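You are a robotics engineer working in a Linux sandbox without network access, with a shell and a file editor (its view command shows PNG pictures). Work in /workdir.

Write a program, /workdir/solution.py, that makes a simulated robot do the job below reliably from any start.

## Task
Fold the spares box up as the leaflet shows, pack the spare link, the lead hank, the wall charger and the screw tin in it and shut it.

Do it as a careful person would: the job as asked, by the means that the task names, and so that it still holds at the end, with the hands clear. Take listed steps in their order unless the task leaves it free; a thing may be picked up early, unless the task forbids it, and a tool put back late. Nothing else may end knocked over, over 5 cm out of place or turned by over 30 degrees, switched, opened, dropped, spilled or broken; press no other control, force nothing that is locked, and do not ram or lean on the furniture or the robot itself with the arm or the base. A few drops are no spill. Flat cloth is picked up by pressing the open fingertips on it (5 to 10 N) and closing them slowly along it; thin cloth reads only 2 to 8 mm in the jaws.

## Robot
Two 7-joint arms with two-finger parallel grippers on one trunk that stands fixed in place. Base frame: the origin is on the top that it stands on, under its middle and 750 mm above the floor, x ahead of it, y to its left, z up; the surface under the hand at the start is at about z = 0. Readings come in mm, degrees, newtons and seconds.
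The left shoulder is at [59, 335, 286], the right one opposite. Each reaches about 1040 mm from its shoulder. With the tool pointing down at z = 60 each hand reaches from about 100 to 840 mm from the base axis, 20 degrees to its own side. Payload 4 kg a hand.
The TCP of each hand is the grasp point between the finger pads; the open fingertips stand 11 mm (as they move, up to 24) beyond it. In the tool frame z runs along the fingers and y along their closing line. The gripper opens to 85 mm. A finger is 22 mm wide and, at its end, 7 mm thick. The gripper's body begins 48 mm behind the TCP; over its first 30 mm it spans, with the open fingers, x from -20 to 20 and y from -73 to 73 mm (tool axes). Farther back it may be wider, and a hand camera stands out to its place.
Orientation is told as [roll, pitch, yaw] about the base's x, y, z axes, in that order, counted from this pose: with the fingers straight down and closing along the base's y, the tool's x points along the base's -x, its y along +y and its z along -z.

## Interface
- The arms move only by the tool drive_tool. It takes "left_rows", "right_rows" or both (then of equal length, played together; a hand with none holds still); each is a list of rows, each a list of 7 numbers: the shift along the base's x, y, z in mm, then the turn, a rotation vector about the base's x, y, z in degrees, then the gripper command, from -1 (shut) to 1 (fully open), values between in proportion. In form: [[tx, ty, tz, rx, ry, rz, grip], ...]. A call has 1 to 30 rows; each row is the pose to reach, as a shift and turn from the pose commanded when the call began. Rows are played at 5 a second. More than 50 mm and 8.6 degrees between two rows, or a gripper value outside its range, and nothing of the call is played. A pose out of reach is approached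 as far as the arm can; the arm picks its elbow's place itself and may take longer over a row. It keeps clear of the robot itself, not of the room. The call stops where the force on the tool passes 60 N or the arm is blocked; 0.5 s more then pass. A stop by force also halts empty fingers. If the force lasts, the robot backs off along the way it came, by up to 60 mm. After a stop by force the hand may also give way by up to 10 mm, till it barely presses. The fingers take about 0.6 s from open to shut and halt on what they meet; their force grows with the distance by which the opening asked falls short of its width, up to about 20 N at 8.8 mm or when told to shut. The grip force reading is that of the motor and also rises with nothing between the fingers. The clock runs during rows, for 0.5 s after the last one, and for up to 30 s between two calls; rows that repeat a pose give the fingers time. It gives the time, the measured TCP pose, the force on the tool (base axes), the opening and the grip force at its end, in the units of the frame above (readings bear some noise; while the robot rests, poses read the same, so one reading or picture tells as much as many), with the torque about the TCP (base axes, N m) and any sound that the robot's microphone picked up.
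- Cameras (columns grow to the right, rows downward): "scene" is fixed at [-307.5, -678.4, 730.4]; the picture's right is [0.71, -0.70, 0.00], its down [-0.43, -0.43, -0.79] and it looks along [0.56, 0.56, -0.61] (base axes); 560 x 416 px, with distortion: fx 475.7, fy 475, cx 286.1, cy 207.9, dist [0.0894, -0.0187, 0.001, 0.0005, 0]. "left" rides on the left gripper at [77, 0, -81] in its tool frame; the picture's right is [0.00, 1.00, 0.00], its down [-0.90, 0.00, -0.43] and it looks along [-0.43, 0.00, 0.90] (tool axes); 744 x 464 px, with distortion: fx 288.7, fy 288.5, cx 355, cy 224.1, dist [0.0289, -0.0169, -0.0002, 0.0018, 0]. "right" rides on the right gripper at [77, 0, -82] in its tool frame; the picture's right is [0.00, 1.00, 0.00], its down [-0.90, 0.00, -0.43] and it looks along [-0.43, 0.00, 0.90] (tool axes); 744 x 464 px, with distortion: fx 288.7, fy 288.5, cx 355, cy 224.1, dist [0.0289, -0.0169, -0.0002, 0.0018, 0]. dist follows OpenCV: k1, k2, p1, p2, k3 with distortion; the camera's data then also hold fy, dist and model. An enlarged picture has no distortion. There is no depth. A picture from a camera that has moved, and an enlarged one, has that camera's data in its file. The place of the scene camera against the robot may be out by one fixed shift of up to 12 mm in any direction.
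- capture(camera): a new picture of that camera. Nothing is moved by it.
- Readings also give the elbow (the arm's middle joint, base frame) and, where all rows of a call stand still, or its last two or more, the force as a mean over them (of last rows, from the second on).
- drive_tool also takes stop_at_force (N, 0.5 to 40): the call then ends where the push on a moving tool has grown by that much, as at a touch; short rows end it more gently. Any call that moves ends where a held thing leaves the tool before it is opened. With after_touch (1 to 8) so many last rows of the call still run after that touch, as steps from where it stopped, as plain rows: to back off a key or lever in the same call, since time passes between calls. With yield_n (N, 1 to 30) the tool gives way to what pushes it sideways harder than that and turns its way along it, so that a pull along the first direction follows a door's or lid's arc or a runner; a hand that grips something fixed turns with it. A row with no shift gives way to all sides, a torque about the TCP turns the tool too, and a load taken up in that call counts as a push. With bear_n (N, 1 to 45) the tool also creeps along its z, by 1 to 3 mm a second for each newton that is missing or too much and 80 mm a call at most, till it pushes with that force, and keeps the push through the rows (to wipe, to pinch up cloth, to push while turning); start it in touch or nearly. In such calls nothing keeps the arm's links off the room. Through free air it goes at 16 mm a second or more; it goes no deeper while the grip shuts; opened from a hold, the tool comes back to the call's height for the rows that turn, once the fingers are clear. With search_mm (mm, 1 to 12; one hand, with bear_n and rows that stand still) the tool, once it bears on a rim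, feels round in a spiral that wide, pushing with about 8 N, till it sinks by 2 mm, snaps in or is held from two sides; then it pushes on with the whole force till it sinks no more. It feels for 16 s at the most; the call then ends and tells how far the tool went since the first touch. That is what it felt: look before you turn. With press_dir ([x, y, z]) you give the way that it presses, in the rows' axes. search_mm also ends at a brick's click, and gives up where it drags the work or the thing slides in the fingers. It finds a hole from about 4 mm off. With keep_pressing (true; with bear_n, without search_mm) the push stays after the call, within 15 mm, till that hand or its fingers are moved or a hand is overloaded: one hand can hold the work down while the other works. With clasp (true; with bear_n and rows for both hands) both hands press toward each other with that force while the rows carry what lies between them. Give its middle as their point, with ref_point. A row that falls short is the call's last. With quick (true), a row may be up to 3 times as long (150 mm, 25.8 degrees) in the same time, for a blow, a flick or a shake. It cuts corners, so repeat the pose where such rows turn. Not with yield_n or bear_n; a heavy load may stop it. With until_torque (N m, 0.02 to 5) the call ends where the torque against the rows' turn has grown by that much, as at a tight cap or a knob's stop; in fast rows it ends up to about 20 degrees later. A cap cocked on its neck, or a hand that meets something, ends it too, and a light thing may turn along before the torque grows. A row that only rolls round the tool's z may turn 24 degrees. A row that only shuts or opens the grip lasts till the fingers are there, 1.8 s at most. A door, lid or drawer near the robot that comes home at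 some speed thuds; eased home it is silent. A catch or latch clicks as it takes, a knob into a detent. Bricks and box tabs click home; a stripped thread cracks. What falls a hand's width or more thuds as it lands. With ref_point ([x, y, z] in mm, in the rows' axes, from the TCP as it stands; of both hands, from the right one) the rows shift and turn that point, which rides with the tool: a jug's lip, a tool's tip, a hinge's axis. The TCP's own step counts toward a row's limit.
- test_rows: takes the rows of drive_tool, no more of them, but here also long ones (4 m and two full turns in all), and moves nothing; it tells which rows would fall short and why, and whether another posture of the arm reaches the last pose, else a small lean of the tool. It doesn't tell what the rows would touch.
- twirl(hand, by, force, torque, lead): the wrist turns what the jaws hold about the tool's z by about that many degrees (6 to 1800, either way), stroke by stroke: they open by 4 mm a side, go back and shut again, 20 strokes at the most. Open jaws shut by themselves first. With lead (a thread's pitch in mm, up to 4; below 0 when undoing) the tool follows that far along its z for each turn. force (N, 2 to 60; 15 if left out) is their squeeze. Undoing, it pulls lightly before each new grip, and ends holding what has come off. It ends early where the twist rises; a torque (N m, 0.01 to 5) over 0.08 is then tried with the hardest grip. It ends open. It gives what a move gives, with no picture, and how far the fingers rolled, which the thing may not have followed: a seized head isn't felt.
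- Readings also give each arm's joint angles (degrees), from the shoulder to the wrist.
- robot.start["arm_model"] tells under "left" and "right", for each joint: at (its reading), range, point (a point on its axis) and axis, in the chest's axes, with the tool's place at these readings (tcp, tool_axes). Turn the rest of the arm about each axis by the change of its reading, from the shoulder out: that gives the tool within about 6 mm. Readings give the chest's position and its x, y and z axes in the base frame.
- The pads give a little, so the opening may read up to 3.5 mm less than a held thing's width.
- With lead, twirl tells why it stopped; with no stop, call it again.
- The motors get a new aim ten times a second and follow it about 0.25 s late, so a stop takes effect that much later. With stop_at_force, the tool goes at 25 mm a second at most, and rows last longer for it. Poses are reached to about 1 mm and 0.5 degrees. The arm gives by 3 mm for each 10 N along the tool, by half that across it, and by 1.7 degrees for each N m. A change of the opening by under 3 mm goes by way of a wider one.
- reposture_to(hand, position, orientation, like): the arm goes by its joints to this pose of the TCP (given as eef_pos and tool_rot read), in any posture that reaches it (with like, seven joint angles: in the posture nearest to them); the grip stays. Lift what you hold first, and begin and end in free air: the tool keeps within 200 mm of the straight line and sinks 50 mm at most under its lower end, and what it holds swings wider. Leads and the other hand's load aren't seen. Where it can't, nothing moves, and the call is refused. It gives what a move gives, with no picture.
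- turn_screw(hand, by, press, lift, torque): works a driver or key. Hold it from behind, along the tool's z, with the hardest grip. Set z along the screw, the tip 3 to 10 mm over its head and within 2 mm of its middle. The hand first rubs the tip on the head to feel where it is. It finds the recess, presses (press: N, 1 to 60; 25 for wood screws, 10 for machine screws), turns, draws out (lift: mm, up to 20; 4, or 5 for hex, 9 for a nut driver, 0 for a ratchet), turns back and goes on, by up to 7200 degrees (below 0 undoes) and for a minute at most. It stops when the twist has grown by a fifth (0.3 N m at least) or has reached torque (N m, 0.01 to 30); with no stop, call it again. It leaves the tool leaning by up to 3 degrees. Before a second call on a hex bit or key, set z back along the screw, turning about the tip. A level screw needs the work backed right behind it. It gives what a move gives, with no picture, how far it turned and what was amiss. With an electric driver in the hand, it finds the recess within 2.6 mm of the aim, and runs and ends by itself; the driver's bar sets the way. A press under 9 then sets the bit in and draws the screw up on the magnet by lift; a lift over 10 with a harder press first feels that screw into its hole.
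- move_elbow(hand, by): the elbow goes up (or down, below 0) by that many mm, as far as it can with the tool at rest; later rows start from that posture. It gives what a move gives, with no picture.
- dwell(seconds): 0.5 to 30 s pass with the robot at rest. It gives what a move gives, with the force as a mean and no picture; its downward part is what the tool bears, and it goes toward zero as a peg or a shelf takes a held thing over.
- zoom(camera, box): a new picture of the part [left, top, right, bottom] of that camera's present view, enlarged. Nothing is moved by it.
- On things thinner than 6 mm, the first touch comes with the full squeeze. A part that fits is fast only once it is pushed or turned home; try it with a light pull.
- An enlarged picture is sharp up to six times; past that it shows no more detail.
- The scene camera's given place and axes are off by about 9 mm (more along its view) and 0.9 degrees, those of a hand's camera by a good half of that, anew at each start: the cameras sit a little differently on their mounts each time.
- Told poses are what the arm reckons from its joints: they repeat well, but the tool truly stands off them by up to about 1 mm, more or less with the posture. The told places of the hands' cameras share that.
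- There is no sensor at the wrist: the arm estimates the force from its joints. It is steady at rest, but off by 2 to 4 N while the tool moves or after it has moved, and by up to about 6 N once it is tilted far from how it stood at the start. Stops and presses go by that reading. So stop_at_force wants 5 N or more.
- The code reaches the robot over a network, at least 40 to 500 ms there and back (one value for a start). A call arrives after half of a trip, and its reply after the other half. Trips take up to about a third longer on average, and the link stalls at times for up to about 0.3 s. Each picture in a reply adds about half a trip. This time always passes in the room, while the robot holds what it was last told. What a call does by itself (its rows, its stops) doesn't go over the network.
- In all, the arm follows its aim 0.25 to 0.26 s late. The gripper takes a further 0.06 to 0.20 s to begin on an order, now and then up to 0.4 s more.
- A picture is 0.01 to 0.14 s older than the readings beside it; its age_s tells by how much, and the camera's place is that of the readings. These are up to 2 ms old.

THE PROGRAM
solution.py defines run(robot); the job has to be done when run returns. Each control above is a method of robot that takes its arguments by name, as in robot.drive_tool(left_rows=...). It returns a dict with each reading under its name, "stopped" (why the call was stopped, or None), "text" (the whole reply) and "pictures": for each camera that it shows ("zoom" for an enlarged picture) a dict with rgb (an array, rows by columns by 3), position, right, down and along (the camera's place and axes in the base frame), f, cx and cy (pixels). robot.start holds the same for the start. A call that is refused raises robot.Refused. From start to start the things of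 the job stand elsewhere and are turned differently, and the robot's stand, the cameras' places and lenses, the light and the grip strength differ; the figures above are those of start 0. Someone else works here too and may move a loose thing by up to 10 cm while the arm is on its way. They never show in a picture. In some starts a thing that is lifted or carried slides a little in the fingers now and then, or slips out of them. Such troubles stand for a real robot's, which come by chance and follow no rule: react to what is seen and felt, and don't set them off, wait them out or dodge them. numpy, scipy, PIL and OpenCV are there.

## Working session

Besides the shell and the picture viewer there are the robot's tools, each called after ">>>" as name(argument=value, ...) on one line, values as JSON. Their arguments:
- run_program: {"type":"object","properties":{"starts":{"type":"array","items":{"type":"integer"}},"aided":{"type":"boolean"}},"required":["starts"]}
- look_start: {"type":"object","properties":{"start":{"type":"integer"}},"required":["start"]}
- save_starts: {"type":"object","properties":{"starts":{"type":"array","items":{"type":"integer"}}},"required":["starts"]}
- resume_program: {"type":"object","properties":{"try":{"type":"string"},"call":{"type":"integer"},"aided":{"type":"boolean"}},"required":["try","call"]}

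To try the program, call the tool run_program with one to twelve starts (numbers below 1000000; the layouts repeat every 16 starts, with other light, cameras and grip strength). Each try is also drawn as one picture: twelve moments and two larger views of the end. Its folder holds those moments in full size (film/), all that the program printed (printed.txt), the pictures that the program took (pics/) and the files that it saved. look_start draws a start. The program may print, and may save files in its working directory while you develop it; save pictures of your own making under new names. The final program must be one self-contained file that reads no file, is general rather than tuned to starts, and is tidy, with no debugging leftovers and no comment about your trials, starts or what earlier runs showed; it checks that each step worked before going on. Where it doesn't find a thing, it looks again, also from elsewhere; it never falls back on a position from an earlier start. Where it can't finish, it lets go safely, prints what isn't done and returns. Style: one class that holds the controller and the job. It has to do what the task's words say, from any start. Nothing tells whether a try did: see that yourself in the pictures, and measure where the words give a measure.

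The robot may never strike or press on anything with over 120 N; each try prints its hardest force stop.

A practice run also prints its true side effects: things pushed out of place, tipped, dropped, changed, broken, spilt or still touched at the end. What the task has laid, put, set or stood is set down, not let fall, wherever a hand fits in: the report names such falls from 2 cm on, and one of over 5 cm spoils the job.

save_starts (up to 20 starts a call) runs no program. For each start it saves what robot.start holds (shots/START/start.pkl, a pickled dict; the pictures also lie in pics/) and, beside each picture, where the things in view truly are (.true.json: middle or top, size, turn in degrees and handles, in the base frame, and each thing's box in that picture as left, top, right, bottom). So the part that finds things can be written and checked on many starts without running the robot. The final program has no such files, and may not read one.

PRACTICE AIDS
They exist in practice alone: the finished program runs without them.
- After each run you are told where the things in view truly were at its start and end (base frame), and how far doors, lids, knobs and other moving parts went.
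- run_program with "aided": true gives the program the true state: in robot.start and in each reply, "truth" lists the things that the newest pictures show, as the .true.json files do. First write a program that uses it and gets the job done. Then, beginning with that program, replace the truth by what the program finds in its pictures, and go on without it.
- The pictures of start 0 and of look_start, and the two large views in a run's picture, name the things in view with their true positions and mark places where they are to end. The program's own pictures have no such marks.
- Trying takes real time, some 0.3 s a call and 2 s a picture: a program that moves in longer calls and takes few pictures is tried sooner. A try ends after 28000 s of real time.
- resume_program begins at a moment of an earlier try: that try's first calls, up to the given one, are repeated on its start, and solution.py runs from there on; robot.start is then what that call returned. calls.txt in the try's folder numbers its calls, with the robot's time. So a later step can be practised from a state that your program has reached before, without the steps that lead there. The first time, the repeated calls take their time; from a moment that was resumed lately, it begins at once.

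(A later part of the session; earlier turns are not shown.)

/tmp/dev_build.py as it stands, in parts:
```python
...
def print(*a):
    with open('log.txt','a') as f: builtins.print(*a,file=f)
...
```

>>> run_program(starts=[80,81,82,83,84,85,86,87], aided=false)

```text
start 80: the program ran to its end; ended at 1401 s after 527 calls; force stops 0; side effects: none; picture: runs/089_start80/film.png
truly, at the start (base frame, mm): spares box middle [169.0, -8.0, 2.0], turned -86.0 degrees; spare link middle [83.0, 185.0, 8.0], turned 21.0 degrees; spares box inside top [171.0, -8.0, 3.0], turned -86.0 degrees; lead hank middle [213.0, 215.0, 11.0], turned -23.0 degrees; wall charger middle [30.0, -215.0, 11.0], turned -66.0 degrees; screw tin middle [110.0, -235.0, 9.0], turned -73.0 degrees; spares box left lid wing middle [331.0, 109.0, 2.0], turned to 0.0 degrees (shut 90.0, open 0.0); spares box lid flap middle [411.0, 8.0, 2.0], turned to 0.0 degrees (shut 90.0, open 0.0); spares box right lid wing middle [344.0, -103.0, 2.0], turned to 0.0 degrees (shut 90.0, open 0.0); box leaflet middle [352.0, -423.0, 133.0], turned -91.0 degrees; spares box lid middle [335.0, 3.0, 2.0], turned to -0.0 degrees (shut 90.0, open 0.0); spares box left back ear middle [246.0, 113.0, 2.0], turned to 0.0 degrees (shut 90.0, open 0.0); spares box right back ear middle [261.0, -118.0, 2.0], turned to 0.0 degrees (shut 90.0, open 0.0); spares box back wall middle [255.0, -2.0, 2.0], turned to -0.0 degrees (shut 90.0, open 0.0); spares box left side middle [162.0, 108.0, 2.0], turned to 0.0 degrees (shut 90.0, open 0.0); spares box right side middle [176.0, -123.0, 2.0], turned to 0.0 degrees (shut 90.0, open 0.0)
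truly, at the end (base frame, mm): spares box middle [201.0, 38.0, 2.0], turned -89.0 degrees; spares box inside top [203.0, 38.0, 3.0], turned -89.0 degrees; spares box left lid wing middle [202.0, 130.0, 25.0], turned to 86.8 degrees (shut 90.0, open 0.0); spares box left side middle [200.0, 134.0, 21.0], turned to 88.9 degrees (shut 90.0, open 0.0); spares box lid middle [206.0, 38.0, 39.0], turned to 90.2 degrees (shut 90.0, open 0.0); spares box right lid wing middle [205.0, -55.0, 25.0], turned to 86.9 degrees (shut 90.0, open 0.0); spares box right side middle [203.0, -59.0, 21.0], turned to 89.2 degrees (shut 90.0, open 0.0); spares box wall top middle [138.0, 36.0, 40.0], turned to 87.5 degrees (shut 90.0, open 0.0); spares box back wall middle [268.0, 39.0, 21.0], turned to 90.7 degrees (shut 90.0, open 0.0); spares box lid flap middle [145.0, 37.0, 23.0], turned to 91.5 degrees (shut 90.0, open 0.0); spares box right back ear middle [265.0, -36.0, 21.0], turned to 91.0 degrees (shut 90.0, open 0.0); spares box inner wall middle [142.0, 37.0, 21.0], turned to 91.5 degrees (shut 90.0, open 0.0); spares box right front ear middle [139.0, -37.0, 21.0], turned to 89.5 degrees (shut 90.0, open 0.0); spares box front wall middle [134.0, 36.0, 21.0], turned to 89.2 degrees (shut 90.0, open 0.0); box leaflet middle [352.0, -423.0, 133.0], turned -91.0 degrees
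truly, parts that move: spares box left lid wing turns from 90 (shut) to 0 (open) degrees: 0 at the start, -0.1 to 96.9 on the way, 86.8 at the end; spares box lid flap turns from 90 (shut) to 0 (open) degrees: 0 at the start, -0.1 to 172 on the way, 91.5 at the end; spares box right lid wing turns from 90 (shut) to 0 (open) degrees: 0 at the start, 0 to 93.3 on the way, 86.9 at the end; spares box lid turns from 90 (shut) to 0 (open) degrees: -0 at the start, -0.1 to 90.2 on the way, 90.2 at the end; spares box left back ear turns from 90 (shut) to 0 (open) degrees: 0 at the start, -78.8 to 172 on the way, 90.3 at the end; spares box right back ear turns from 90 (shut) to 0 (open) degrees: 0 at the start, -78.6 to 172 on the way, 91 at the end; spares box back wall turns from 90 (shut) to 0 (open) degrees: -0 at the start, -0.7 to 90.7 on the way, 90.7 at the end; spares box left side turns from 90 (shut) to 0 (open) degrees: 0 at the start, 0 to 160.8 on the way, 88.9 at the end
While trying to pack the screw tin: the hand has missed the screw tin.
The box is folded, packed and shut.

start 81: the program ran to its end; ended at 1345 s after 579 calls; force stops 1, the hardest at 60 N; side effects: none; picture: runs/089_start81/film.png
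truly, at the start (base frame, mm): spares box middle [195.0, 44.0, 2.0], turned -90.0 degrees; spare link middle [9.0, 217.0, 8.0], turned 17.0 degrees; spares box inside top [196.0, 44.0, 3.0], turned -90.0 degrees; lead hank middle [255.0, 259.0, 11.0], turned 26.0 degrees; wall charger middle [68.0, -147.0, 11.0], turned -50.0 degrees; screw tin middle [149.0, -161.0, 9.0], turned -74.0 degrees; spares box right lid wing middle [363.0, -63.0, 2.0], turned to 0.0 degrees (shut 90.0, open 0.0); spares box lid middle [361.0, 43.0, 2.0], turned to -0.0 degrees (shut 90.0, open 0.0); spares box lid flap middle [437.0, 43.0, 2.0], turned to 0.0 degrees (shut 90.0, open 0.0); spares box right back ear middle [279.0, -72.0, 2.0], turned to 0.0 degrees (shut 90.0, open 0.0); spares box back wall middle [280.0, 44.0, 2.0], turned to -0.0 degrees (shut 90.0, open 0.0); spares box right side middle [194.0, -71.0, 2.0], turned to 0.0 degrees (shut 90.0, open 0.0); box leaflet middle [340.0, -305.0, 133.0], turned -92.0 degrees; spares box left lid wing middle [364.0, 149.0, 2.0], turned to 0.0 degrees (shut 90.0, open 0.0); spares box left back ear middle [280.0, 159.0, 2.0], turned to 0.0 degrees (shut 90.0, open 0.0); spares box left side middle [195.0, 160.0, 2.0], turned to 0.0 degrees (shut 90.0, open 0.0)
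truly, at the end (base frame, mm): spares box middle [201.0, 37.0, 2.0], turned -89.0 degrees; spares box inside top [202.0, 37.0, 3.0], turned -89.0 degrees; box leaflet middle [340.0, -305.0, 133.0], turned -92.0 degrees; spares box left lid wing middle [201.0, 130.0, 25.0], turned to 86.9 degrees (shut 90.0, open 0.0); spares box left side middle [199.0, 134.0, 21.0], turned to 89.2 degrees (shut 90.0, open 0.0); spares box lid middle [205.0, 37.0, 39.0], turned to 90.0 degrees (shut 90.0, open 0.0); spares box right lid wing middle [205.0, -56.0, 25.0], turned to 86.8 degrees (shut 90.0, open 0.0); spares box right side middle [203.0, -60.0, 21.0], turned to 88.9 degrees (shut 90.0, open 0.0); spares box wall top middle [137.0, 36.0, 40.0], turned to 87.8 degrees (shut 90.0, open 0.0); spares box back wall middle [267.0, 38.0, 21.0], turned to 90.6 degrees (shut 90.0, open 0.0); spares box right back ear middle [265.0, -37.0, 21.0], turned to 90.0 degrees (shut 90.0, open 0.0); spares box lid flap middle [144.0, 36.0, 23.0], turned to 90.3 degrees (shut 90.0, open 0.0); spares box right front ear middle [139.0, -37.0, 21.0], turned to 89.5 degrees (shut 90.0, open 0.0); spares box inner wall middle [141.0, 36.0, 21.0], turned to 91.1 degrees (shut 90.0, open 0.0); spares box front wall middle [134.0, 36.0, 21.0], turned to 89.2 degrees (shut 90.0, open 0.0)
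truly, parts that move: spares box right lid wing turns from 90 (shut) to 0 (open) degrees: 0 at the start, 0 to 97.6 on the way, 86.8 at the end; spares box lid turns from 90 (shut) to 0 (open) degrees: -0 at the start, -0.2 to 90 on the way, 90 at the end; spares box lid flap turns from 90 (shut) to 0 (open) degrees: 0 at the start, 0 to 172 on the way, 90.3 at the end; spares box right back ear turns from 90 (shut) to 0 (open) degrees: 0 at the start, -78.4 to 172 on the way, 90 at the end; spares box back wall turns from 90 (shut) to 0 (open) degrees: -0 at the start, -0.4 to 90.6 on the way, 90.6 at the end; spares box right side turns from 90 (shut) to 0 (open) degrees: 0 at the start, 0 to 160.8 on the way, 88.9 at the end; spares box left lid wing turns from 90 (shut) to 0 (open) degrees: 0 at the start, -0.1 to 93.7 on the way, 86.9 at the end; spares box left back ear turns from 90 (shut) to 0 (open) degrees: 0 at the start, -78.9 to 172 on the way, 90.1 at the end
While trying to fold the right back ear: stopped in row 15 (left hand): the force on the tool passed its limit at 60 N (the readings are from after the stop); the commanded pose is now the measured one.
The box is folded, packed and shut.

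start 82: the program ran to its end; ended at 1292 s after 534 calls; force stops 0; side effects: none; picture: runs/089_start82/film.png
truly, at the start (base frame, mm): spares box middle [161.0, -3.0, 2.0], turned 91.0 degrees; spare link middle [208.0, -195.0, 8.0], turned 178.0 degrees; spares box inside top [159.0, -3.0, 3.0], turned 91.0 degrees; lead hank middle [42.0, -208.0, 11.0], turned 150.0 degrees; wall charger middle [270.0, 207.0, 11.0], turned 126.0 degrees; screw tin middle [88.0, 246.0, 9.0], turned 84.0 degrees; spares box right front ear middle [246.0, 113.0, 2.0], turned to 0.0 degrees (shut 90.0, open 0.0); spares box left front ear middle [249.0, -117.0, 2.0], turned to 0.0 degrees (shut 90.0, open 0.0); spares box inner wall middle [291.0, -1.0, 2.0], turned to 0.0 degrees (shut 90.0, open 0.0); spares box wall top middle [269.0, -2.0, 2.0], turned to -0.0 degrees (shut 90.0, open 0.0); spares box front wall middle [247.0, -2.0, 2.0], turned to -0.0 degrees (shut 90.0, open 0.0); spares box left side middle [162.0, -119.0, 2.0], turned to 0.0 degrees (shut 90.0, open 0.0); spares box right side middle [159.0, 113.0, 2.0], turned to 0.0 degrees (shut 90.0, open 0.0)
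truly, at the end (base frame, mm): spares box middle [213.0, 37.0, 2.0], turned -89.0 degrees; spares box inside top [215.0, 37.0, 3.0], turned -89.0 degrees; spares box left lid wing middle [213.0, 129.0, 25.0], turned to 86.8 degrees (shut 90.0, open 0.0); spares box left side middle [210.0, 133.0, 21.0], turned to 89.1 degrees (shut 90.0, open 0.0); spares box lid middle [218.0, 37.0, 39.0], turned to 89.9 degrees (shut 90.0, open 0.0); spares box right lid wing middle [218.0, -56.0, 25.0], turned to 86.8 degrees (shut 90.0, open 0.0); spares box wall top middle [149.0, 35.0, 40.0], turned to 87.3 degrees (shut 90.0, open 0.0); spares box right side middle [216.0, -60.0, 21.0], turned to 88.8 degrees (shut 90.0, open 0.0); spares box lid flap middle [156.0, 35.0, 24.0], turned to 90.4 degrees (shut 90.0, open 0.0); spares box right front ear middle [152.0, -39.0, 21.0], turned to 89.5 degrees (shut 90.0, open 0.0); spares box inner wall middle [153.0, 35.0, 21.0], turned to 91.6 degrees (shut 90.0, open 0.0); spares box right back ear middle [278.0, -37.0, 21.0], turned to 90.0 degrees (shut 90.0, open 0.0); spares box back wall middle [279.0, 38.0, 21.0], turned to 90.6 degrees (shut 90.0, open 0.0); spares box front wall middle [146.0, 35.0, 21.0], turned to 89.2 degrees (shut 90.0, open 0.0)
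truly, parts that move: spares box right front ear turns from 90 (shut) to 0 (open) degrees: 0 at the start, -77.5 to 166 on the way, 89.5 at the end; spares box left front ear turns from 90 (shut) to 0 (open) degrees: 0 at the start, -77.2 to 165.4 on the way, 89.5 at the end; spares box inner wall turns from 90 (shut) to 0 (open) degrees: 0 at the start, 0 to 152.1 on the way, 91.6 at the end; spares box wall top turns from 90 (shut) to 0 (open) degrees: -0 at the start, -0 to 89.7 on the way, 87.3 at the end; spares box front wall turns from 90 (shut) to 0 (open) degrees: -0 at the start, -0.2 to 90.7 on the way, 89.2 at the end; spares box left side turns from 90 (shut) to 0 (open) degrees: 0 at the start, 0 to 160.5 on the way, 89.1 at the end; spares box right side turns from 90 (shut) to 0 (open) degrees: 0 at the start, 0 to 160.5 on the way, 88.8 at the end; spares box right back ear turns from 90 (shut) to 0 (open) degrees: 0 at the start, -77.5 to 172 on the way, 90 at the end
The box is folded, packed and shut.

start 83: the program ran to its end; ended at 1412 s after 542 calls; force stops 0; side effects: none; picture: runs/089_start83/film.png
truly, at the start (base frame, mm): spares box middle [166.0, -21.0, 2.0], turned 86.0 degrees; spare link middle [236.0, -241.0, 8.0], turned 164.0 degrees; spares box inside top [165.0, -21.0, 3.0], turned 86.0 degrees; lead hank middle [43.0, -215.0, 11.0], turned 146.0 degrees; wall charger middle [152.0, 163.0, 11.0], turned 111.0 degrees; screw tin middle [73.0, 227.0, 9.0], turned 84.0 degrees; spares box right front ear middle [262.0, 87.0, 2.0], turned to 0.0 degrees (shut 90.0, open 0.0); spares box inner wall middle [296.0, -31.0, 2.0], turned to 0.0 degrees (shut 90.0, open 0.0); spares box left front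 ear middle [244.0, -143.0, 2.0], turned to 0.0 degrees (shut 90.0, open 0.0); spares box wall top middle [274.0, -30.0, 2.0], turned to -0.0 degrees (shut 90.0, open 0.0); spares box front wall middle [252.0, -28.0, 2.0], turned to -0.0 degrees (shut 90.0, open 0.0); spares box right side middle [175.0, 94.0, 2.0], turned to 0.0 degrees (shut 90.0, open 0.0); spares box left side middle [157.0, -136.0, 2.0], turned to 0.0 degrees (shut 90.0, open 0.0)
truly, at the end (base frame, mm): spares box middle [210.0, 37.0, 2.0], turned -88.0 degrees; spares box inside top [212.0, 37.0, 3.0], turned -88.0 degrees; spares box left lid wing middle [210.0, 130.0, 25.0], turned to 86.7 degrees (shut 90.0, open 0.0); spares box left side middle [208.0, 134.0, 21.0], turned to 88.8 degrees (shut 90.0, open 0.0); spares box lid middle [215.0, 37.0, 39.0], turned to 89.8 degrees (shut 90.0, open 0.0); spares box right lid wing middle [215.0, -56.0, 25.0], turned to 86.8 degrees (shut 90.0, open 0.0); spares box wall top middle [147.0, 35.0, 40.0], turned to 87.5 degrees (shut 90.0, open 0.0); spares box right side middle [213.0, -60.0, 21.0], turned to 89.0 degrees (shut 90.0, open 0.0); spares box lid flap middle [154.0, 35.0, 24.0], turned to 90.8 degrees (shut 90.0, open 0.0); spares box right front ear middle [149.0, -38.0, 21.0], turned to 89.5 degrees (shut 90.0, open 0.0); spares box inner wall middle [150.0, 35.0, 21.0], turned to 91.4 degrees (shut 90.0, open 0.0); spares box back wall middle [277.0, 39.0, 21.0], turned to 90.7 degrees (shut 90.0, open 0.0); spares box right back ear middle [275.0, -37.0, 21.0], turned to 90.1 degrees (shut 90.0, open 0.0); spares box front wall middle [143.0, 35.0, 21.0], turned to 89.2 degrees (shut 90.0, open 0.0); box leaflet middle [-112.0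, 346.0, 133.0], turned 95.0 degrees
truly, parts that move: spares box right front ear turns from 90 (shut) to 0 (open) degrees: 0 at the start, -77.5 to 167.2 on the way, 89.5 at the end; spares box inner wall turns from 90 (shut) to 0 (open) degrees: 0 at the start, 0 to 154.7 on the way, 91.4 at the end; spares box left front ear turns from 90 (shut) to 0 (open) degrees: 0 at the start, -77.6 to 165.1 on the way, 89.5 at the end; spares box wall top turns from 90 (shut) to 0 (open) degrees: -0 at the start, -0 to 89.9 on the way, 87.5 at the end; spares box front wall turns from 90 (shut) to 0 (open) degrees: -0 at the start, -0.3 to 91.2 on the way, 89.2 at the end; spares box right side turns from 90 (shut) to 0 (open) degrees: 0 at the start, 0 to 160.6 on the way, 89 at the end; spares box left side turns from 90 (shut) to 0 (open) degrees: 0 at the start, 0 to 160.6 on the way, 88.8 at the end; spares box right back ear turns from 90 (shut) to 0 (open) degrees: 0 at the start, -77.5 to 172 on the way, 90.1 at the end
While trying to pack the spare link: the hand has missed the spare link.
The box is folded, packed and shut.

start 84: the program ran to its end; ended at 1232 s after 549 calls; force stops 0; side effects: none; picture: runs/089_start84/film.png
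truly, at the start (base frame, mm): spares box middle [197.0, -7.0, 2.0], turned -102.0 degrees; spare link middle [16.0, 170.0, 8.0], turned 26.0 degrees; spares box inside top [199.0, -8.0, 3.0], turned -102.0 degrees; lead hank middle [154.0, 215.0, 11.0], turned -15.0 degrees; box leaflet middle [357.0, -409.0, 133.0], turned -82.0 degrees; spares box right lid wing middle [340.0, -146.0, 2.0], turned to 0.0 degrees (shut 90.0, open 0.0); spares box left lid wing middle [384.0, 61.0, 2.0], turned to 0.0 degrees (shut 90.0, open 0.0); spares box left back ear middle [304.0, 88.0, 2.0], turned to 0.0 degrees (shut 90.0, open 0.0); spares box right back ear middle [256.0, -138.0, 2.0], turned to 0.0 degrees (shut 90.0, open 0.0); spares box lid flap middle [434.0, -58.0, 2.0], turned to 0.0 degrees (shut 90.0, open 0.0); spares box lid middle [360.0, -42.0, 2.0], turned to -0.0 degrees (shut 90.0, open 0.0); spares box left side middle [221.0, 106.0, 2.0], turned to 0.0 degrees (shut 90.0, open 0.0); spares box back wall middle [281.0, -25.0, 2.0], turned to -0.0 degrees (shut 90.0, open 0.0); spares box right side middle [173.0, -120.0, 2.0], turned to 0.0 degrees (shut 90.0, open 0.0); spares box left front ear middle [136.0, 124.0, 2.0], turned to 0.0 degrees (shut 90.0, open 0.0)
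truly, at the end (base frame, mm): spares box middle [200.0, 35.0, 2.0], turned -90.0 degrees; spares box inside top [202.0, 35.0, 3.0], turned -90.0 degrees; spares box left lid wing middle [202.0, 128.0, 25.0], turned to 86.9 degrees (shut 90.0, open 0.0); spares box left side middle [199.0, 132.0, 21.0], turned to 89.2 degrees (shut 90.0, open 0.0); spares box lid middle [204.0, 35.0, 39.0], turned to 90.1 degrees (shut 90.0, open 0.0); spares box right lid wing middle [202.0, -57.0, 25.0], turned to 86.9 degrees (shut 90.0, open 0.0); spares box right side middle [200.0, -61.0, 21.0], turned to 89.5 degrees (shut 90.0, open 0.0); spares box wall top middle [136.0, 35.0, 40.0], turned to 91.3 degrees (shut 90.0, open 0.0); spares box right back ear middle [263.0, -39.0, 21.0], turned to 90.1 degrees (shut 90.0, open 0.0); spares box lid flap middle [143.0, 35.0, 23.0], turned to 90.4 degrees (shut 90.0, open 0.0); spares box back wall middle [266.0, 36.0, 21.0], turned to 90.7 degrees (shut 90.0, open 0.0); spares box inner wall middle [140.0, 35.0, 21.0], turned to 87.6 degrees (shut 90.0, open 0.0); spares box right front ear middle [137.0, -38.0, 21.0], turned to 89.5 degrees (shut 90.0, open 0.0); spares box front wall middle [133.0, 35.0, 21.0], turned to 89.2 degrees (shut 90.0, open 0.0); box leaflet middle [357.0, -409.0, 133.0], turned -82.0 degrees
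truly, parts that move: spares box right lid wing turns from 90 (shut) to 0 (open) degrees: 0 at the start, 0 to 89.2 on the way, 86.9 at the end; spares box left lid wing turns from 90 (shut) to 0 (open) degrees: 0 at the start, -0.1 to 101 on the way, 86.9 at the end; spares box left back ear turns from 90 (shut) to 0 (open) degrees: 0 at the start, -74.4 to 172 on the way, 90.1 at the end; spares box right back ear turns from 90 (shut) to 0 (open) degrees: 0 at the start, -78 to 172 on the way, 90.1 at the end; spares box lid flap turns from 90 (shut) to 0 (open) degrees: 0 at the start, 0 to 172 on the way, 90.4 at the end; spares box lid turns from 90 (shut) to 0 (open) degrees: -0 at the start, -0.2 to 90.1 on the way, 90.1 at the end; spares box left side turns from 90 (shut) to 0 (open) degrees: 0 at the start, 0 to 160.3 on the way, 89.2 at the end; spares box back wall turns from 90 (shut) to 0 (open) degrees: -0 at the start, -0.7 to 90.7 on the way, 90.7 at the end
While trying to pack the spare link: the hand has missed the spare link.
The box is folded, packed and shut.

start 85: the program ran to its end; ended at 1230 s after 544 calls; force stops 0; side effects: none; picture: runs/089_start85/film.png
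truly, at the start (base frame, mm): spares box middle [164.0, -36.0, 2.0], turned -86.0 degrees; spare link middle [17.0, 155.0, 8.0], turned -31.0 degrees; spares box inside top [166.0, -36.0, 3.0], turned -86.0 degrees; lead hank middle [310.0, 140.0, 11.0], turned 21.0 degrees; wall charger middle [10.0, -181.0, 11.0], turned -79.0 degrees; screw tin middle [208.0, -211.0, 9.0], turned -80.0 degrees; box leaflet middle [358.0, -374.0, 133.0], turned -88.0 degrees; spares box right lid wing middle [340.0, -131.0, 2.0], turned to 0.0 degrees (shut 90.0, open 0.0); spares box left lid wing middle [325.0, 81.0, 2.0], turned to 0.0 degrees (shut 90.0, open 0.0); spares box right back ear middle [257.0, -146.0, 2.0], turned to 0.0 degrees (shut 90.0, open 0.0); spares box lid flap middle [406.0, -20.0, 2.0], turned to 0.0 degrees (shut 90.0, open 0.0); spares box lid middle [330.0, -25.0, 2.0], turned to -0.0 degrees (shut 90.0, open 0.0); spares box left back ear middle [241.0, 84.0, 2.0], turned to 0.0 degrees (shut 90.0, open 0.0); spares box back wall middle [249.0, -30.0, 2.0], turned to -0.0 degrees (shut 90.0, open 0.0); spares box right side middle [172.0, -152.0, 2.0], turned to 0.0 degrees (shut 90.0, open 0.0); spares box left side middle [156.0, 79.0, 2.0], turned to 0.0 degrees (shut 90.0, open 0.0)
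truly, at the end (base frame, mm): spares box middle [200.0, 35.0, 2.0], turned -90.0 degrees; spares box inside top [202.0, 35.0, 3.0], turned -90.0 degrees; spares box left lid wing middle [202.0, 128.0, 25.0], turned to 86.8 degrees (shut 90.0, open 0.0); spares box left side middle [199.0, 132.0, 21.0], turned to 88.9 degrees (shut 90.0, open 0.0); spares box lid middle [205.0, 35.0, 39.0], turned to 90.0 degrees (shut 90.0, open 0.0); spares box right lid wing middle [203.0, -58.0, 25.0], turned to 86.8 degrees (shut 90.0, open 0.0); spares box right side middle [201.0, -62.0, 21.0], turned to 89.0 degrees (shut 90.0, open 0.0); spares box wall top middle [137.0, 34.0, 40.0], turned to 88.5 degrees (shut 90.0, open 0.0); box leaflet middle [358.0, -374.0, 133.0], turned -88.0 degrees; spares box right back ear middle [264.0, -40.0, 21.0], turned to 90.1 degrees (shut 90.0, open 0.0); spares box lid flap middle [144.0, 34.0, 23.0], turned to 90.3 degrees (shut 90.0, open 0.0); spares box back wall middle [267.0, 35.0, 21.0], turned to 90.7 degrees (shut 90.0, open 0.0); spares box right front ear middle [137.0, -39.0, 21.0], turned to 89.5 degrees (shut 90.0, open 0.0); spares box inner wall middle [140.0, 34.0, 21.0], turned to 90.5 degrees (shut 90.0, open 0.0); spares box front wall middle [133.0, 34.0, 21.0], turned to 89.2 degrees (shut 90.0, open 0.0)
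truly, parts that move: spares box right lid wing turns from 90 (shut) to 0 (open) degrees: 0 at the start, 0 to 88.4 on the way, 86.8 at the end; spares box left lid wing turns from 90 (shut) to 0 (open) degrees: 0 at the start, 0 to 97.8 on the way, 86.8 at the end; spares box right back ear turns from 90 (shut) to 0 (open) degrees: 0 at the start, -77.6 to 172 on the way, 90.1 at the end; spares box lid flap turns from 90 (shut) to 0 (open) degrees: 0 at the start, 0 to 172 on the way, 90.3 at the end; spares box lid turns from 90 (shut) to 0 (open) degrees: -0 at the start, -0.2 to 90 on the way, 90 at the end; spares box left back ear turns from 90 (shut) to 0 (open) degrees: 0 at the start, -77.8 to 172 on the way, 90 at the end; spares box back wall turns from 90 (shut) to 0 (open) degrees: -0 at the start, -0.3 to 90.7 on the way, 90.7 at the end; spares box right side turns from 90 (shut) to 0 (open) degrees: 0 at the start, 0 to 160.6 on the way, 89 at the end
The box is folded, packed and shut.

start 86: the program ran to its end; ended at 1278 s after 553 calls; force stops 0; side effects: none; picture: runs/089_start86/film.png
truly, at the start (base frame, mm): spares box middle [188.0, -25.0, 2.0], turned -79.0 degrees; spares box inside top [189.0, -24.0, 3.0], turned -79.0 degrees; lead hank middle [211.0, 175.0, 11.0], turned 20.0 degrees; wall charger middle [30.0, -238.0, 11.0], turned -109.0 degrees; screw tin middle [181.0, -269.0, 9.0], turned -112.0 degrees; box leaflet middle [327.0, -409.0, 133.0], turned -91.0 degrees; spares box lid middle [351.0, 6.0, 2.0], turned to -0.0 degrees (shut 90.0, open 0.0); spares box lid flap middle [426.0, 20.0, 2.0], turned to 0.0 degrees (shut 90.0, open 0.0); spares box left lid wing middle [334.0, 111.0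, 2.0], turned to 0.0 degrees (shut 90.0, open 0.0); spares box back wall middle [272.0, -9.0, 2.0], turned to -0.0 degrees (shut 90.0, open 0.0); spares box right lid wing middle [373.0, -97.0, 2.0], turned to 0.0 degrees (shut 90.0, open 0.0); spares box left back ear middle [250.0, 105.0, 2.0], turned to 0.0 degrees (shut 90.0, open 0.0); spares box right back ear middle [293.0, -122.0, 2.0], turned to 0.0 degrees (shut 90.0, open 0.0); spares box left side middle [166.0, 89.0, 2.0], turned to 0.0 degrees (shut 90.0, open 0.0); spares box right side middle [209.0, -138.0, 2.0], turned to 0.0 degrees (shut 90.0, open 0.0); spares box front wall middle [103.0, -40.0, 2.0], turned to -0.0 degrees (shut 90.0, open 0.0)
truly, at the end (base frame, mm): spares box middle [201.0, 35.0, 2.0], turned -89.0 degrees; spares box inside top [203.0, 35.0, 3.0], turned -89.0 degrees; spares box left lid wing middle [202.0, 127.0, 25.0], turned to 86.8 degrees (shut 90.0, open 0.0); spares box left side middle [199.0, 132.0, 21.0], turned to 88.8 degrees (shut 90.0, open 0.0); spares box lid middle [206.0, 35.0, 39.0], turned to 89.9 degrees (shut 90.0, open 0.0); spares box right lid wing middle [205.0, -58.0, 25.0], turned to 86.9 degrees (shut 90.0, open 0.0); spares box right side middle [203.0, -62.0, 21.0], turned to 89.5 degrees (shut 90.0, open 0.0); spares box wall top middle [137.0, 34.0, 40.0], turned to 87.8 degrees (shut 90.0, open 0.0); spares box right back ear middle [265.0, -39.0, 21.0], turned to 90.1 degrees (shut 90.0, open 0.0); box leaflet middle [327.0, -409.0, 133.0], turned -91.0 degrees; spares box lid flap middle [145.0, 34.0, 24.0], turned to 90.7 degrees (shut 90.0, open 0.0); spares box back wall middle [267.0, 36.0, 21.0], turned to 90.7 degrees (shut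 90.0, open 0.0); spares box right front ear middle [139.0, -40.0, 21.0], turned to 89.5 degrees (shut 90.0, open 0.0); spares box inner wall middle [141.0, 34.0, 21.0], turned to 91.1 degrees (shut 90.0, open 0.0); spares box front wall middle [134.0, 34.0, 21.0], turned to 89.2 degrees (shut 90.0, open 0.0)
truly, parts that move: spares box lid turns from 90 (shut) to 0 (open) degrees: -0 at the start, -0.2 to 89.9 on the way, 89.9 at the end; spares box lid flap turns from 90 (shut) to 0 (open) degrees: 0 at the start, 0 to 172 on the way, 90.7 at the end; spares box left lid wing turns from 90 (shut) to 0 (open) degrees: 0 at the start, 0 to 97.9 on the way, 86.8 at the end; spares box back wall turns from 90 (shut) to 0 (open) degrees: -0 at the start, -0.4 to 90.7 on the way, 90.7 at the end; spares box right lid wing turns from 90 (shut) to 0 (open) degrees: 0 at the start, 0 to 95.5 on the way, 86.9 at the end; spares box left back ear turns from 90 (shut) to 0 (open) degrees: 0 at the start, -77.7 to 172 on the way, 90.1 at the end; spares box right back ear turns from 90 (shut) to 0 (open) degrees: 0 at the start, -66.2 to 171.2 on the way, 90.1 at the end; spares box left side turns from 90 (shut) to 0 (open) degrees: 0 at the start, 0 to 160.6 on the way, 88.8 at the end
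While trying to pack the screw tin: the hand has missed the screw tin.
The box is folded, packed and shut.

start 87: the program ran to its end; ended at 1144 s after 521 calls; force stops 0; side effects: none; picture: runs/089_start87/film.png
truly, at the start (base frame, mm): spares box middle [188.0, 3.0, 2.0], turned -80.0 degrees; spare link middle [84.0, 210.0, 8.0], turned -21.0 degrees; spares box inside top [189.0, 3.0, 3.0], turned -80.0 degrees; lead hank middle [200.0, 197.0, 11.0], turned -1.0 degrees; wall charger middle [36.0, -210.0, 11.0], turned -76.0 degrees; box leaflet middle [358.0, -408.0, 133.0], turned -90.0 degrees; spares box left lid wing middle [337.0, 135.0, 2.0], turned to 0.0 degrees (shut 90.0, open 0.0); spares box lid flap middle [427.0, 43.0, 2.0], turned to 0.0 degrees (shut 90.0, open 0.0); spares box lid middle [352.0, 30.0, 2.0], turned to -0.0 degrees (shut 90.0, open 0.0); spares box left back ear middle [252.0, 130.0, 2.0], turned to 0.0 degrees (shut 90.0, open 0.0); spares box back wall middle [272.0, 17.0, 2.0], turned to -0.0 degrees (shut 90.0, open 0.0); spares box right lid wing middle [372.0, -74.0, 2.0], turned to 0.0 degrees (shut 90.0, open 0.0); spares box right back ear middle [291.0, -97.0, 2.0], turned to 0.0 degrees (shut 90.0, open 0.0); spares box left side middle [169.0, 117.0, 2.0], turned to 0.0 degrees (shut 90.0, open 0.0); spares box right side middle [207.0, -111.0, 2.0], turned to 0.0 degrees (shut 90.0, open 0.0); spares box right front ear middle [122.0, -126.0, 2.0], turned to 0.0 degrees (shut 90.0, open 0.0)
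truly, at the end (base frame, mm): spares box middle [199.0, 36.0, 2.0], turned -90.0 degrees; spares box inside top [201.0, 36.0, 3.0], turned -90.0 degrees; spares box left lid wing middle [201.0, 129.0, 25.0], turned to 86.9 degrees (shut 90.0, open 0.0); spares box left side middle [198.0, 133.0, 21.0], turned to 89.3 degrees (shut 90.0, open 0.0); spares box lid middle [203.0, 36.0, 39.0], turned to 90.1 degrees (shut 90.0, open 0.0); spares box right lid wing middle [201.0, -57.0, 25.0], turned to 86.8 degrees (shut 90.0, open 0.0); spares box right side middle [199.0, -61.0, 21.0], turned to 89.1 degrees (shut 90.0, open 0.0); spares box wall top middle [135.0, 36.0, 40.0], turned to 91.0 degrees (shut 90.0, open 0.0); spares box right back ear middle [262.0, -39.0, 21.0], turned to 90.1 degrees (shut 90.0, open 0.0); spares box back wall middle [265.0, 36.0, 21.0], turned to 90.7 degrees (shut 90.0, open 0.0); spares box lid flap middle [142.0, 36.0, 23.0], turned to 90.2 degrees (shut 90.0, open 0.0); spares box inner wall middle [139.0, 36.0, 21.0], turned to 88.0 degrees (shut 90.0, open 0.0); spares box right front ear middle [136.0, -38.0, 21.0], turned to 89.5 degrees (shut 90.0, open 0.0); spares box front wall middle [132.0, 36.0, 21.0], turned to 89.2 degrees (shut 90.0, open 0.0); box leaflet middle [358.0, -408.0, 133.0], turned -90.0 degrees
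truly, parts that move: spares box left lid wing turns from 90 (shut) to 0 (open) degrees: 0 at the start, -0.1 to 101.8 on the way, 86.9 at the end; spares box lid flap turns from 90 (shut) to 0 (open) degrees: 0 at the start, 0 to 172 on the way, 90.2 at the end; spares box lid turns from 90 (shut) to 0 (open) degrees: -0 at the start, -0.2 to 90.1 on the way, 90.1 at the end; spares box left back ear turns from 90 (shut) to 0 (open) degrees: 0 at the start, -73.7 to 172 on the way, 90.1 at the end; spares box back wall turns from 90 (shut) to 0 (open) degrees: -0 at the start, -0.5 to 90.7 on the way, 90.7 at the end; spares box right lid wing turns from 90 (shut) to 0 (open) degrees: 0 at the start, 0 to 86.8 on the way, 86.8 at the end; spares box right back ear turns from 90 (shut) to 0 (open) degrees: 0 at the start, -72.8 to 172 on the way, 90.1 at the end; spares box left side turns from 90 (shut) to 0 (open) degrees: 0 at the start, 0 to 160.2 on the way, 89.3 at the end
The box is folded, packed and shut.
```

```bash
cd /workdir; cat dev/ends.py; python3 dev/ends.py 089; for s in 80 83 84 86; do echo == $s; grep -n -i -E "left the|slip|held|missed" runs/089_start$s/calls.txt | head; done; head -5 runs/089_start80/calls.txt | cut -c1-300
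```

```text
import glob,sys
from PIL import Image, ImageDraw
run=sys.argv[1]
ds=sorted(glob.glob(f'/workdir/runs/{run}_start*'),key=lambda d:int(d.split('start')[-1]))
W,H=380,236
im=Image.new('RGB',(W*4,H*((len(ds)*3+3)//4+0) ))
im=Image.new('RGB',(W*4,H*((len(ds)+1)//2)))
for k,d in enumerate(ds):
    z=sorted(glob.glob(d+'/pics/*_zoom.png'),key=lambda f:int(f.split('/')[-1].split('_')[0]))
    for c,f in enumerate((z[-9],z[-1])):
        a=Image.open(f); a.thumbnail((W,H)); x,y=((k%2)*2+c)*W,(k//2)*H
        im.paste(a,(x,y)); ImageDraw.Draw(im).text((x+3,y+3),d.split('_')[-1]+' '+f.split('/')[-1],fill=(255,255,0))
im.save('/workdir/dev/ends.png')
== 80
== 83
== 84
== 86
1 1.0 s drive_tool
2 2.1 s drive_tool
3 4.9 s reposture_to
4 7.0 s drive_tool
5 10.4 s reposture_to
```

View /workdir/dev/ends.png

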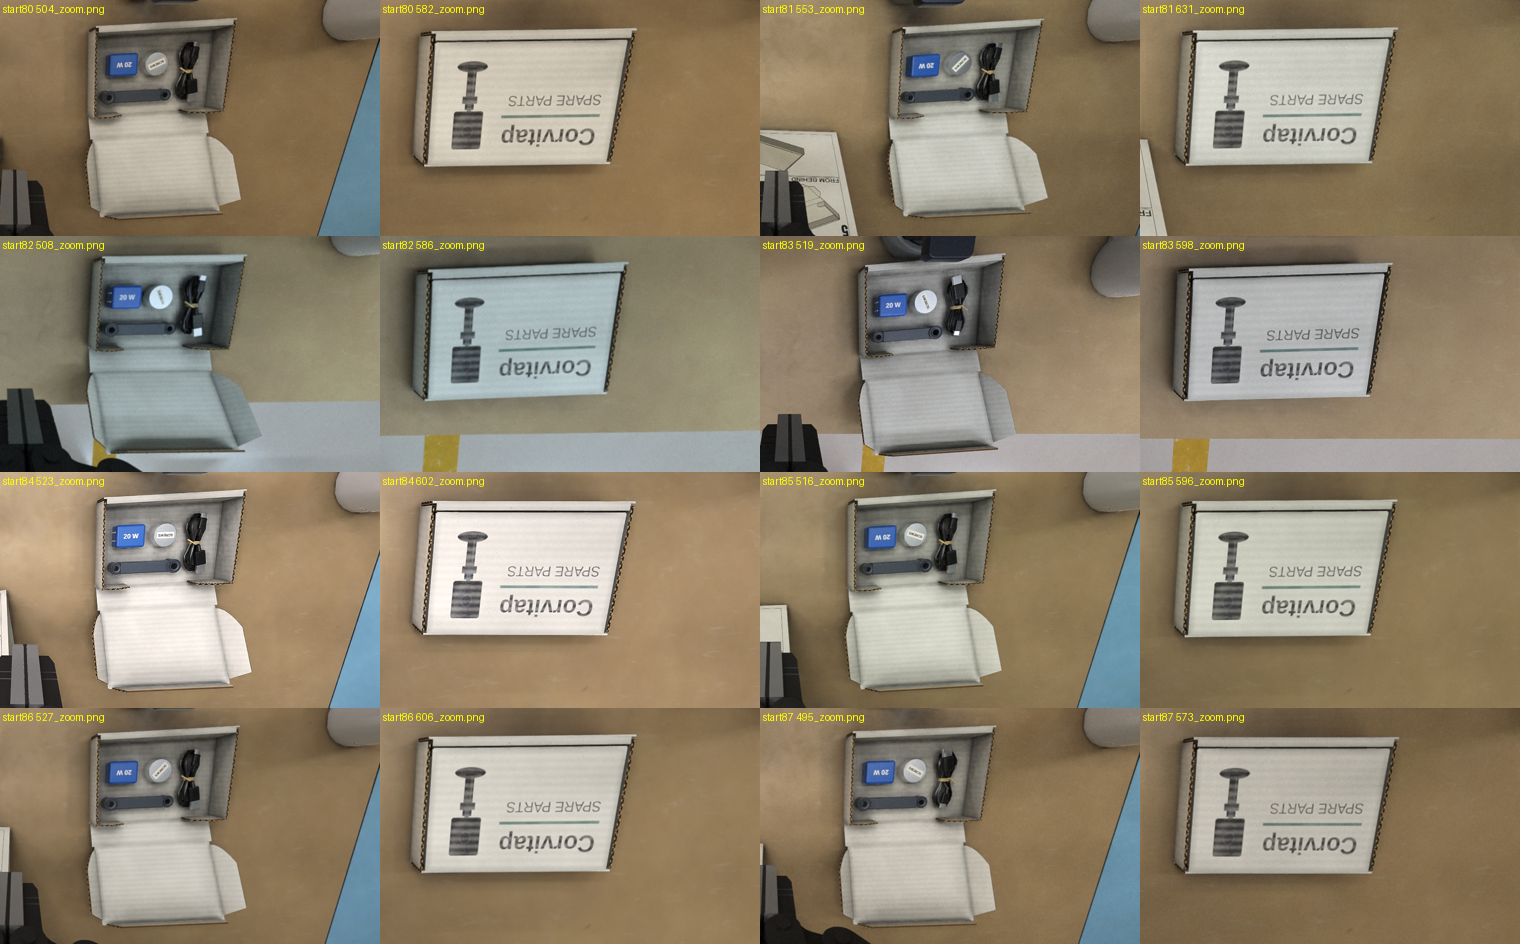

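```bash
cd /workdir; ls runs/089_start80 | head; ls runs/089_start80/pics | wc -l; ls runs/089_start80/pics | grep png | awk -F_ '$1>380 && $1<520' | tr '\n' ' '; echo; awk '$1>330 && $1<470' runs/089_start80/calls.txt | awk '{printf "%s:%s:%s ", $1,$2,$4}'
```

```text
calls.txt
film
film.png
pics
printed.txt
solution.py
302
390_left.png 391_right.png 392_zoom.png 393_zoom.png 397_right.png 409_left.png 410_right.png 411_zoom.png 412_zoom.png 415_left.png 426_left.png 427_right.png 428_zoom.png 429_zoom.png 434_left.png 445_left.png 446_right.png 447_zoom.png 448_zoom.png 452_left.png 463_left.png 464_right.png 465_zoom.png 466_zoom.png 470_left.png 482_left.png 483_right.png 484_zoom.png 485_zoom.png 487_right.png 501_left.png 502_right.png 503_zoom.png 504_zoom.png 507_right.png 519_left.png 
331:842.8:reposture_to 332:844.9:drive_tool 333:848.0:drive_tool 334:850.4:drive_tool 335:852.1:drive_tool 336:854.7:drive_tool 337:857.6:drive_tool 338:860.0:drive_tool 339:862.4:drive_tool 340:877.9:reposture_to 341:880.1:drive_tool 342:885.1:reposture_to 343:885.5:capture 344:886.2:capture 345:886.9:zoom 346:887.6:zoom 347:894.6:reposture_to 348:907.2:reposture_to 349:908.9:drive_tool 350:909.5:capture 351:911.3:drive_tool 352:913.3:drive_tool 353:915.8:drive_tool 354:919.4:drive_tool 355:920.5:drive_tool 356:922.5:drive_tool 357:924.2:drive_tool 358:926.8:drive_tool 359:935.7:reposture_to 360:937.9:reposture_to 361:938.4:capture 362:939.1:capture 363:939.8:zoom 364:940.4:zoom 365:956.5:reposture_to 366:958.2:drive_tool 367:958.7:capture 368:960.4:drive_tool 369:962.4:drive_tool 370:964.6:drive_tool 371:967.3:drive_tool 372:968.5:drive_tool 373:970.4:drive_tool 374:972.6:drive_tool 375:975.1:drive_tool 376:987.1:reposture_to 377:987.6:capture 378:988.3:capture 379:989.0:zoom 380:989.7:zoom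 381:994.8:reposture_to 382:1005.6:reposture_to 383:1011.2:reposture_to 384:1012.9:drive_tool 385:1013.4:capture 386:1015.1:drive_tool 387:1017.1:drive_tool 388:1019.3:drive_tool 389:1022.6:drive_tool 390:1023.8:drive_tool 391:1025.7:drive_tool 392:1028.0:drive_tool 393:1030.8:drive_tool 394:1044.2:reposture_to 395:1044.7:capture 396:1045.4:capture 397:1046.1:zoom 398:1046.8:zoom 399:1054.2:reposture_to 400:1068.6:reposture_to 401:1070.4:drive_tool 402:1070.8:capture 403:1072.5:drive_tool 404:1074.5:drive_tool 405:1076.8:drive_tool 406:1078.8:drive_tool 407:1080.5:drive_tool 408:1082.4:drive_tool 409:1096.8:reposture_to 410:1099.0:drive_tool 411:1102.3:reposture_to 412:1102.7:capture 413:1103.4:capture 414:1104.2:zoom 415:1104.8:zoom 416:1113.6:reposture_to 417:1122.5:reposture_to 418:1124.2:drive_tool 419:1124.7:capture 420:1126.4:drive_tool 421:1128.4:drive_tool 422:1130.8:drive_tool 423:1134.2:drive_tool 424:1135.4:drive_tool 425:1137.3:drive_tool 426:1139.1:drive_tool 427:1141.6:drive_tool 428:1150.2:reposture_to 429:1152.4:reposture_to 430:1152.9:capture 431:1153.6:capture 432:1154.3:zoom 433:1155.0:zoom 434:1164.5:reposture_to 435:1165.0:capture 436:1167.6:drive_tool 437:1168.7:drive_tool 438:1175.7:reposture_to 439:1177.6:drive_tool 440:1180.8:drive_tool 441:1185.0:drive_tool 442:1187.5:drive_tool 443:1189.2:drive_tool 444:1191.3:drive_tool 445:1200.7:reposture_to 446:1202.3:drive_tool 447:1210.4:reposture_to 448:1210.9:capture 449:1211.6:capture 450:1212.3:zoom 451:1213.0:zoom 452:1230.0:reposture_to 453:1231.3:drive_tool 454:1231.8:capture 455:1234.4:drive_tool 456:1235.5:drive_tool 457:1238.2:reposture_to 458:1240.2:drive_tool 459:1244.5:drive_tool 460:1246.9:drive_tool 461:1248.6:drive_tool 462:1251.3:reposture_to 463:1253.2:drive_tool 464:1268.1:reposture_to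 465:1268.5:capture 466:1269.2:capture 467:1269.9:zoom 468:1270.6:zoom 469:1274.8:reposture_to 
```

```bash
cd /workdir; cat > dev/miss.py <<'E'
import glob,sys,re
from PIL import Image, ImageDraw
# a miss: after a single capture, the calls go drive x6 then reposture (instead of x8)
rows=[]
for d in sys.argv[1:]:
    calls=[l.split() for l in open(d+'/calls.txt')]
    names=[c[3] for c in calls]
    pics=sorted(glob.glob(d+'/pics/*.png'),key=lambda f:int(f.split('/')[-1].split('_')[0]))
    pics=[p for p in pics if not p.split('/')[-1].startswith('000')]
    shots=[i for i,n in enumerate(names) if n in('capture','zoom')]
    assert len(shots)==len(pics),(len(shots),len(pics))
    for k,i in enumerate(shots):
        if names[i]=='capture' and names[i+1]=='drive_tool' and i>320:
            n=0
            while names[i+1+n]=='drive_tool': n+=1
            if n==6 and k+2<len(pics):
                print(d,i+1,n,pics[k])
                hand=pics[k].split('_')[-1]
                before=[p for p in pics[:k] if p.endswith(hand)][-1]
                after=[p for p in pics[k+1:] if p.endswith(hand)][0]
                rows.append((d,[before,pics[k],after]))
W,H=500,312
im=Image.new('RGB',(W*3,H*len(rows)))
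for r,(d,fs) in enumerate(rows):
    for c,f in enumerate(fs):
        a=Image.open(f); a.thumbnail((W,H)); im.paste(a,(c*W,r*H)); ImageDraw.Draw(im).text((c*W+3,r*H+3),d.split('_')[-1]+' '+f.split('/')[-1],fill=(255,255,0))
im.save('dev/miss.png')
E
python3 dev/miss.py runs/089_start8{0,3,4,6}
```

```text
runs/089_start80 402 6 runs/089_start80/pics/452_left.png
runs/089_start83 362 6 runs/089_start83/pics/410_left.png
runs/089_start84 362 6 runs/089_start84/pics/407_right.png
runs/089_start86 427 6 runs/089_start86/pics/475_left.png
```

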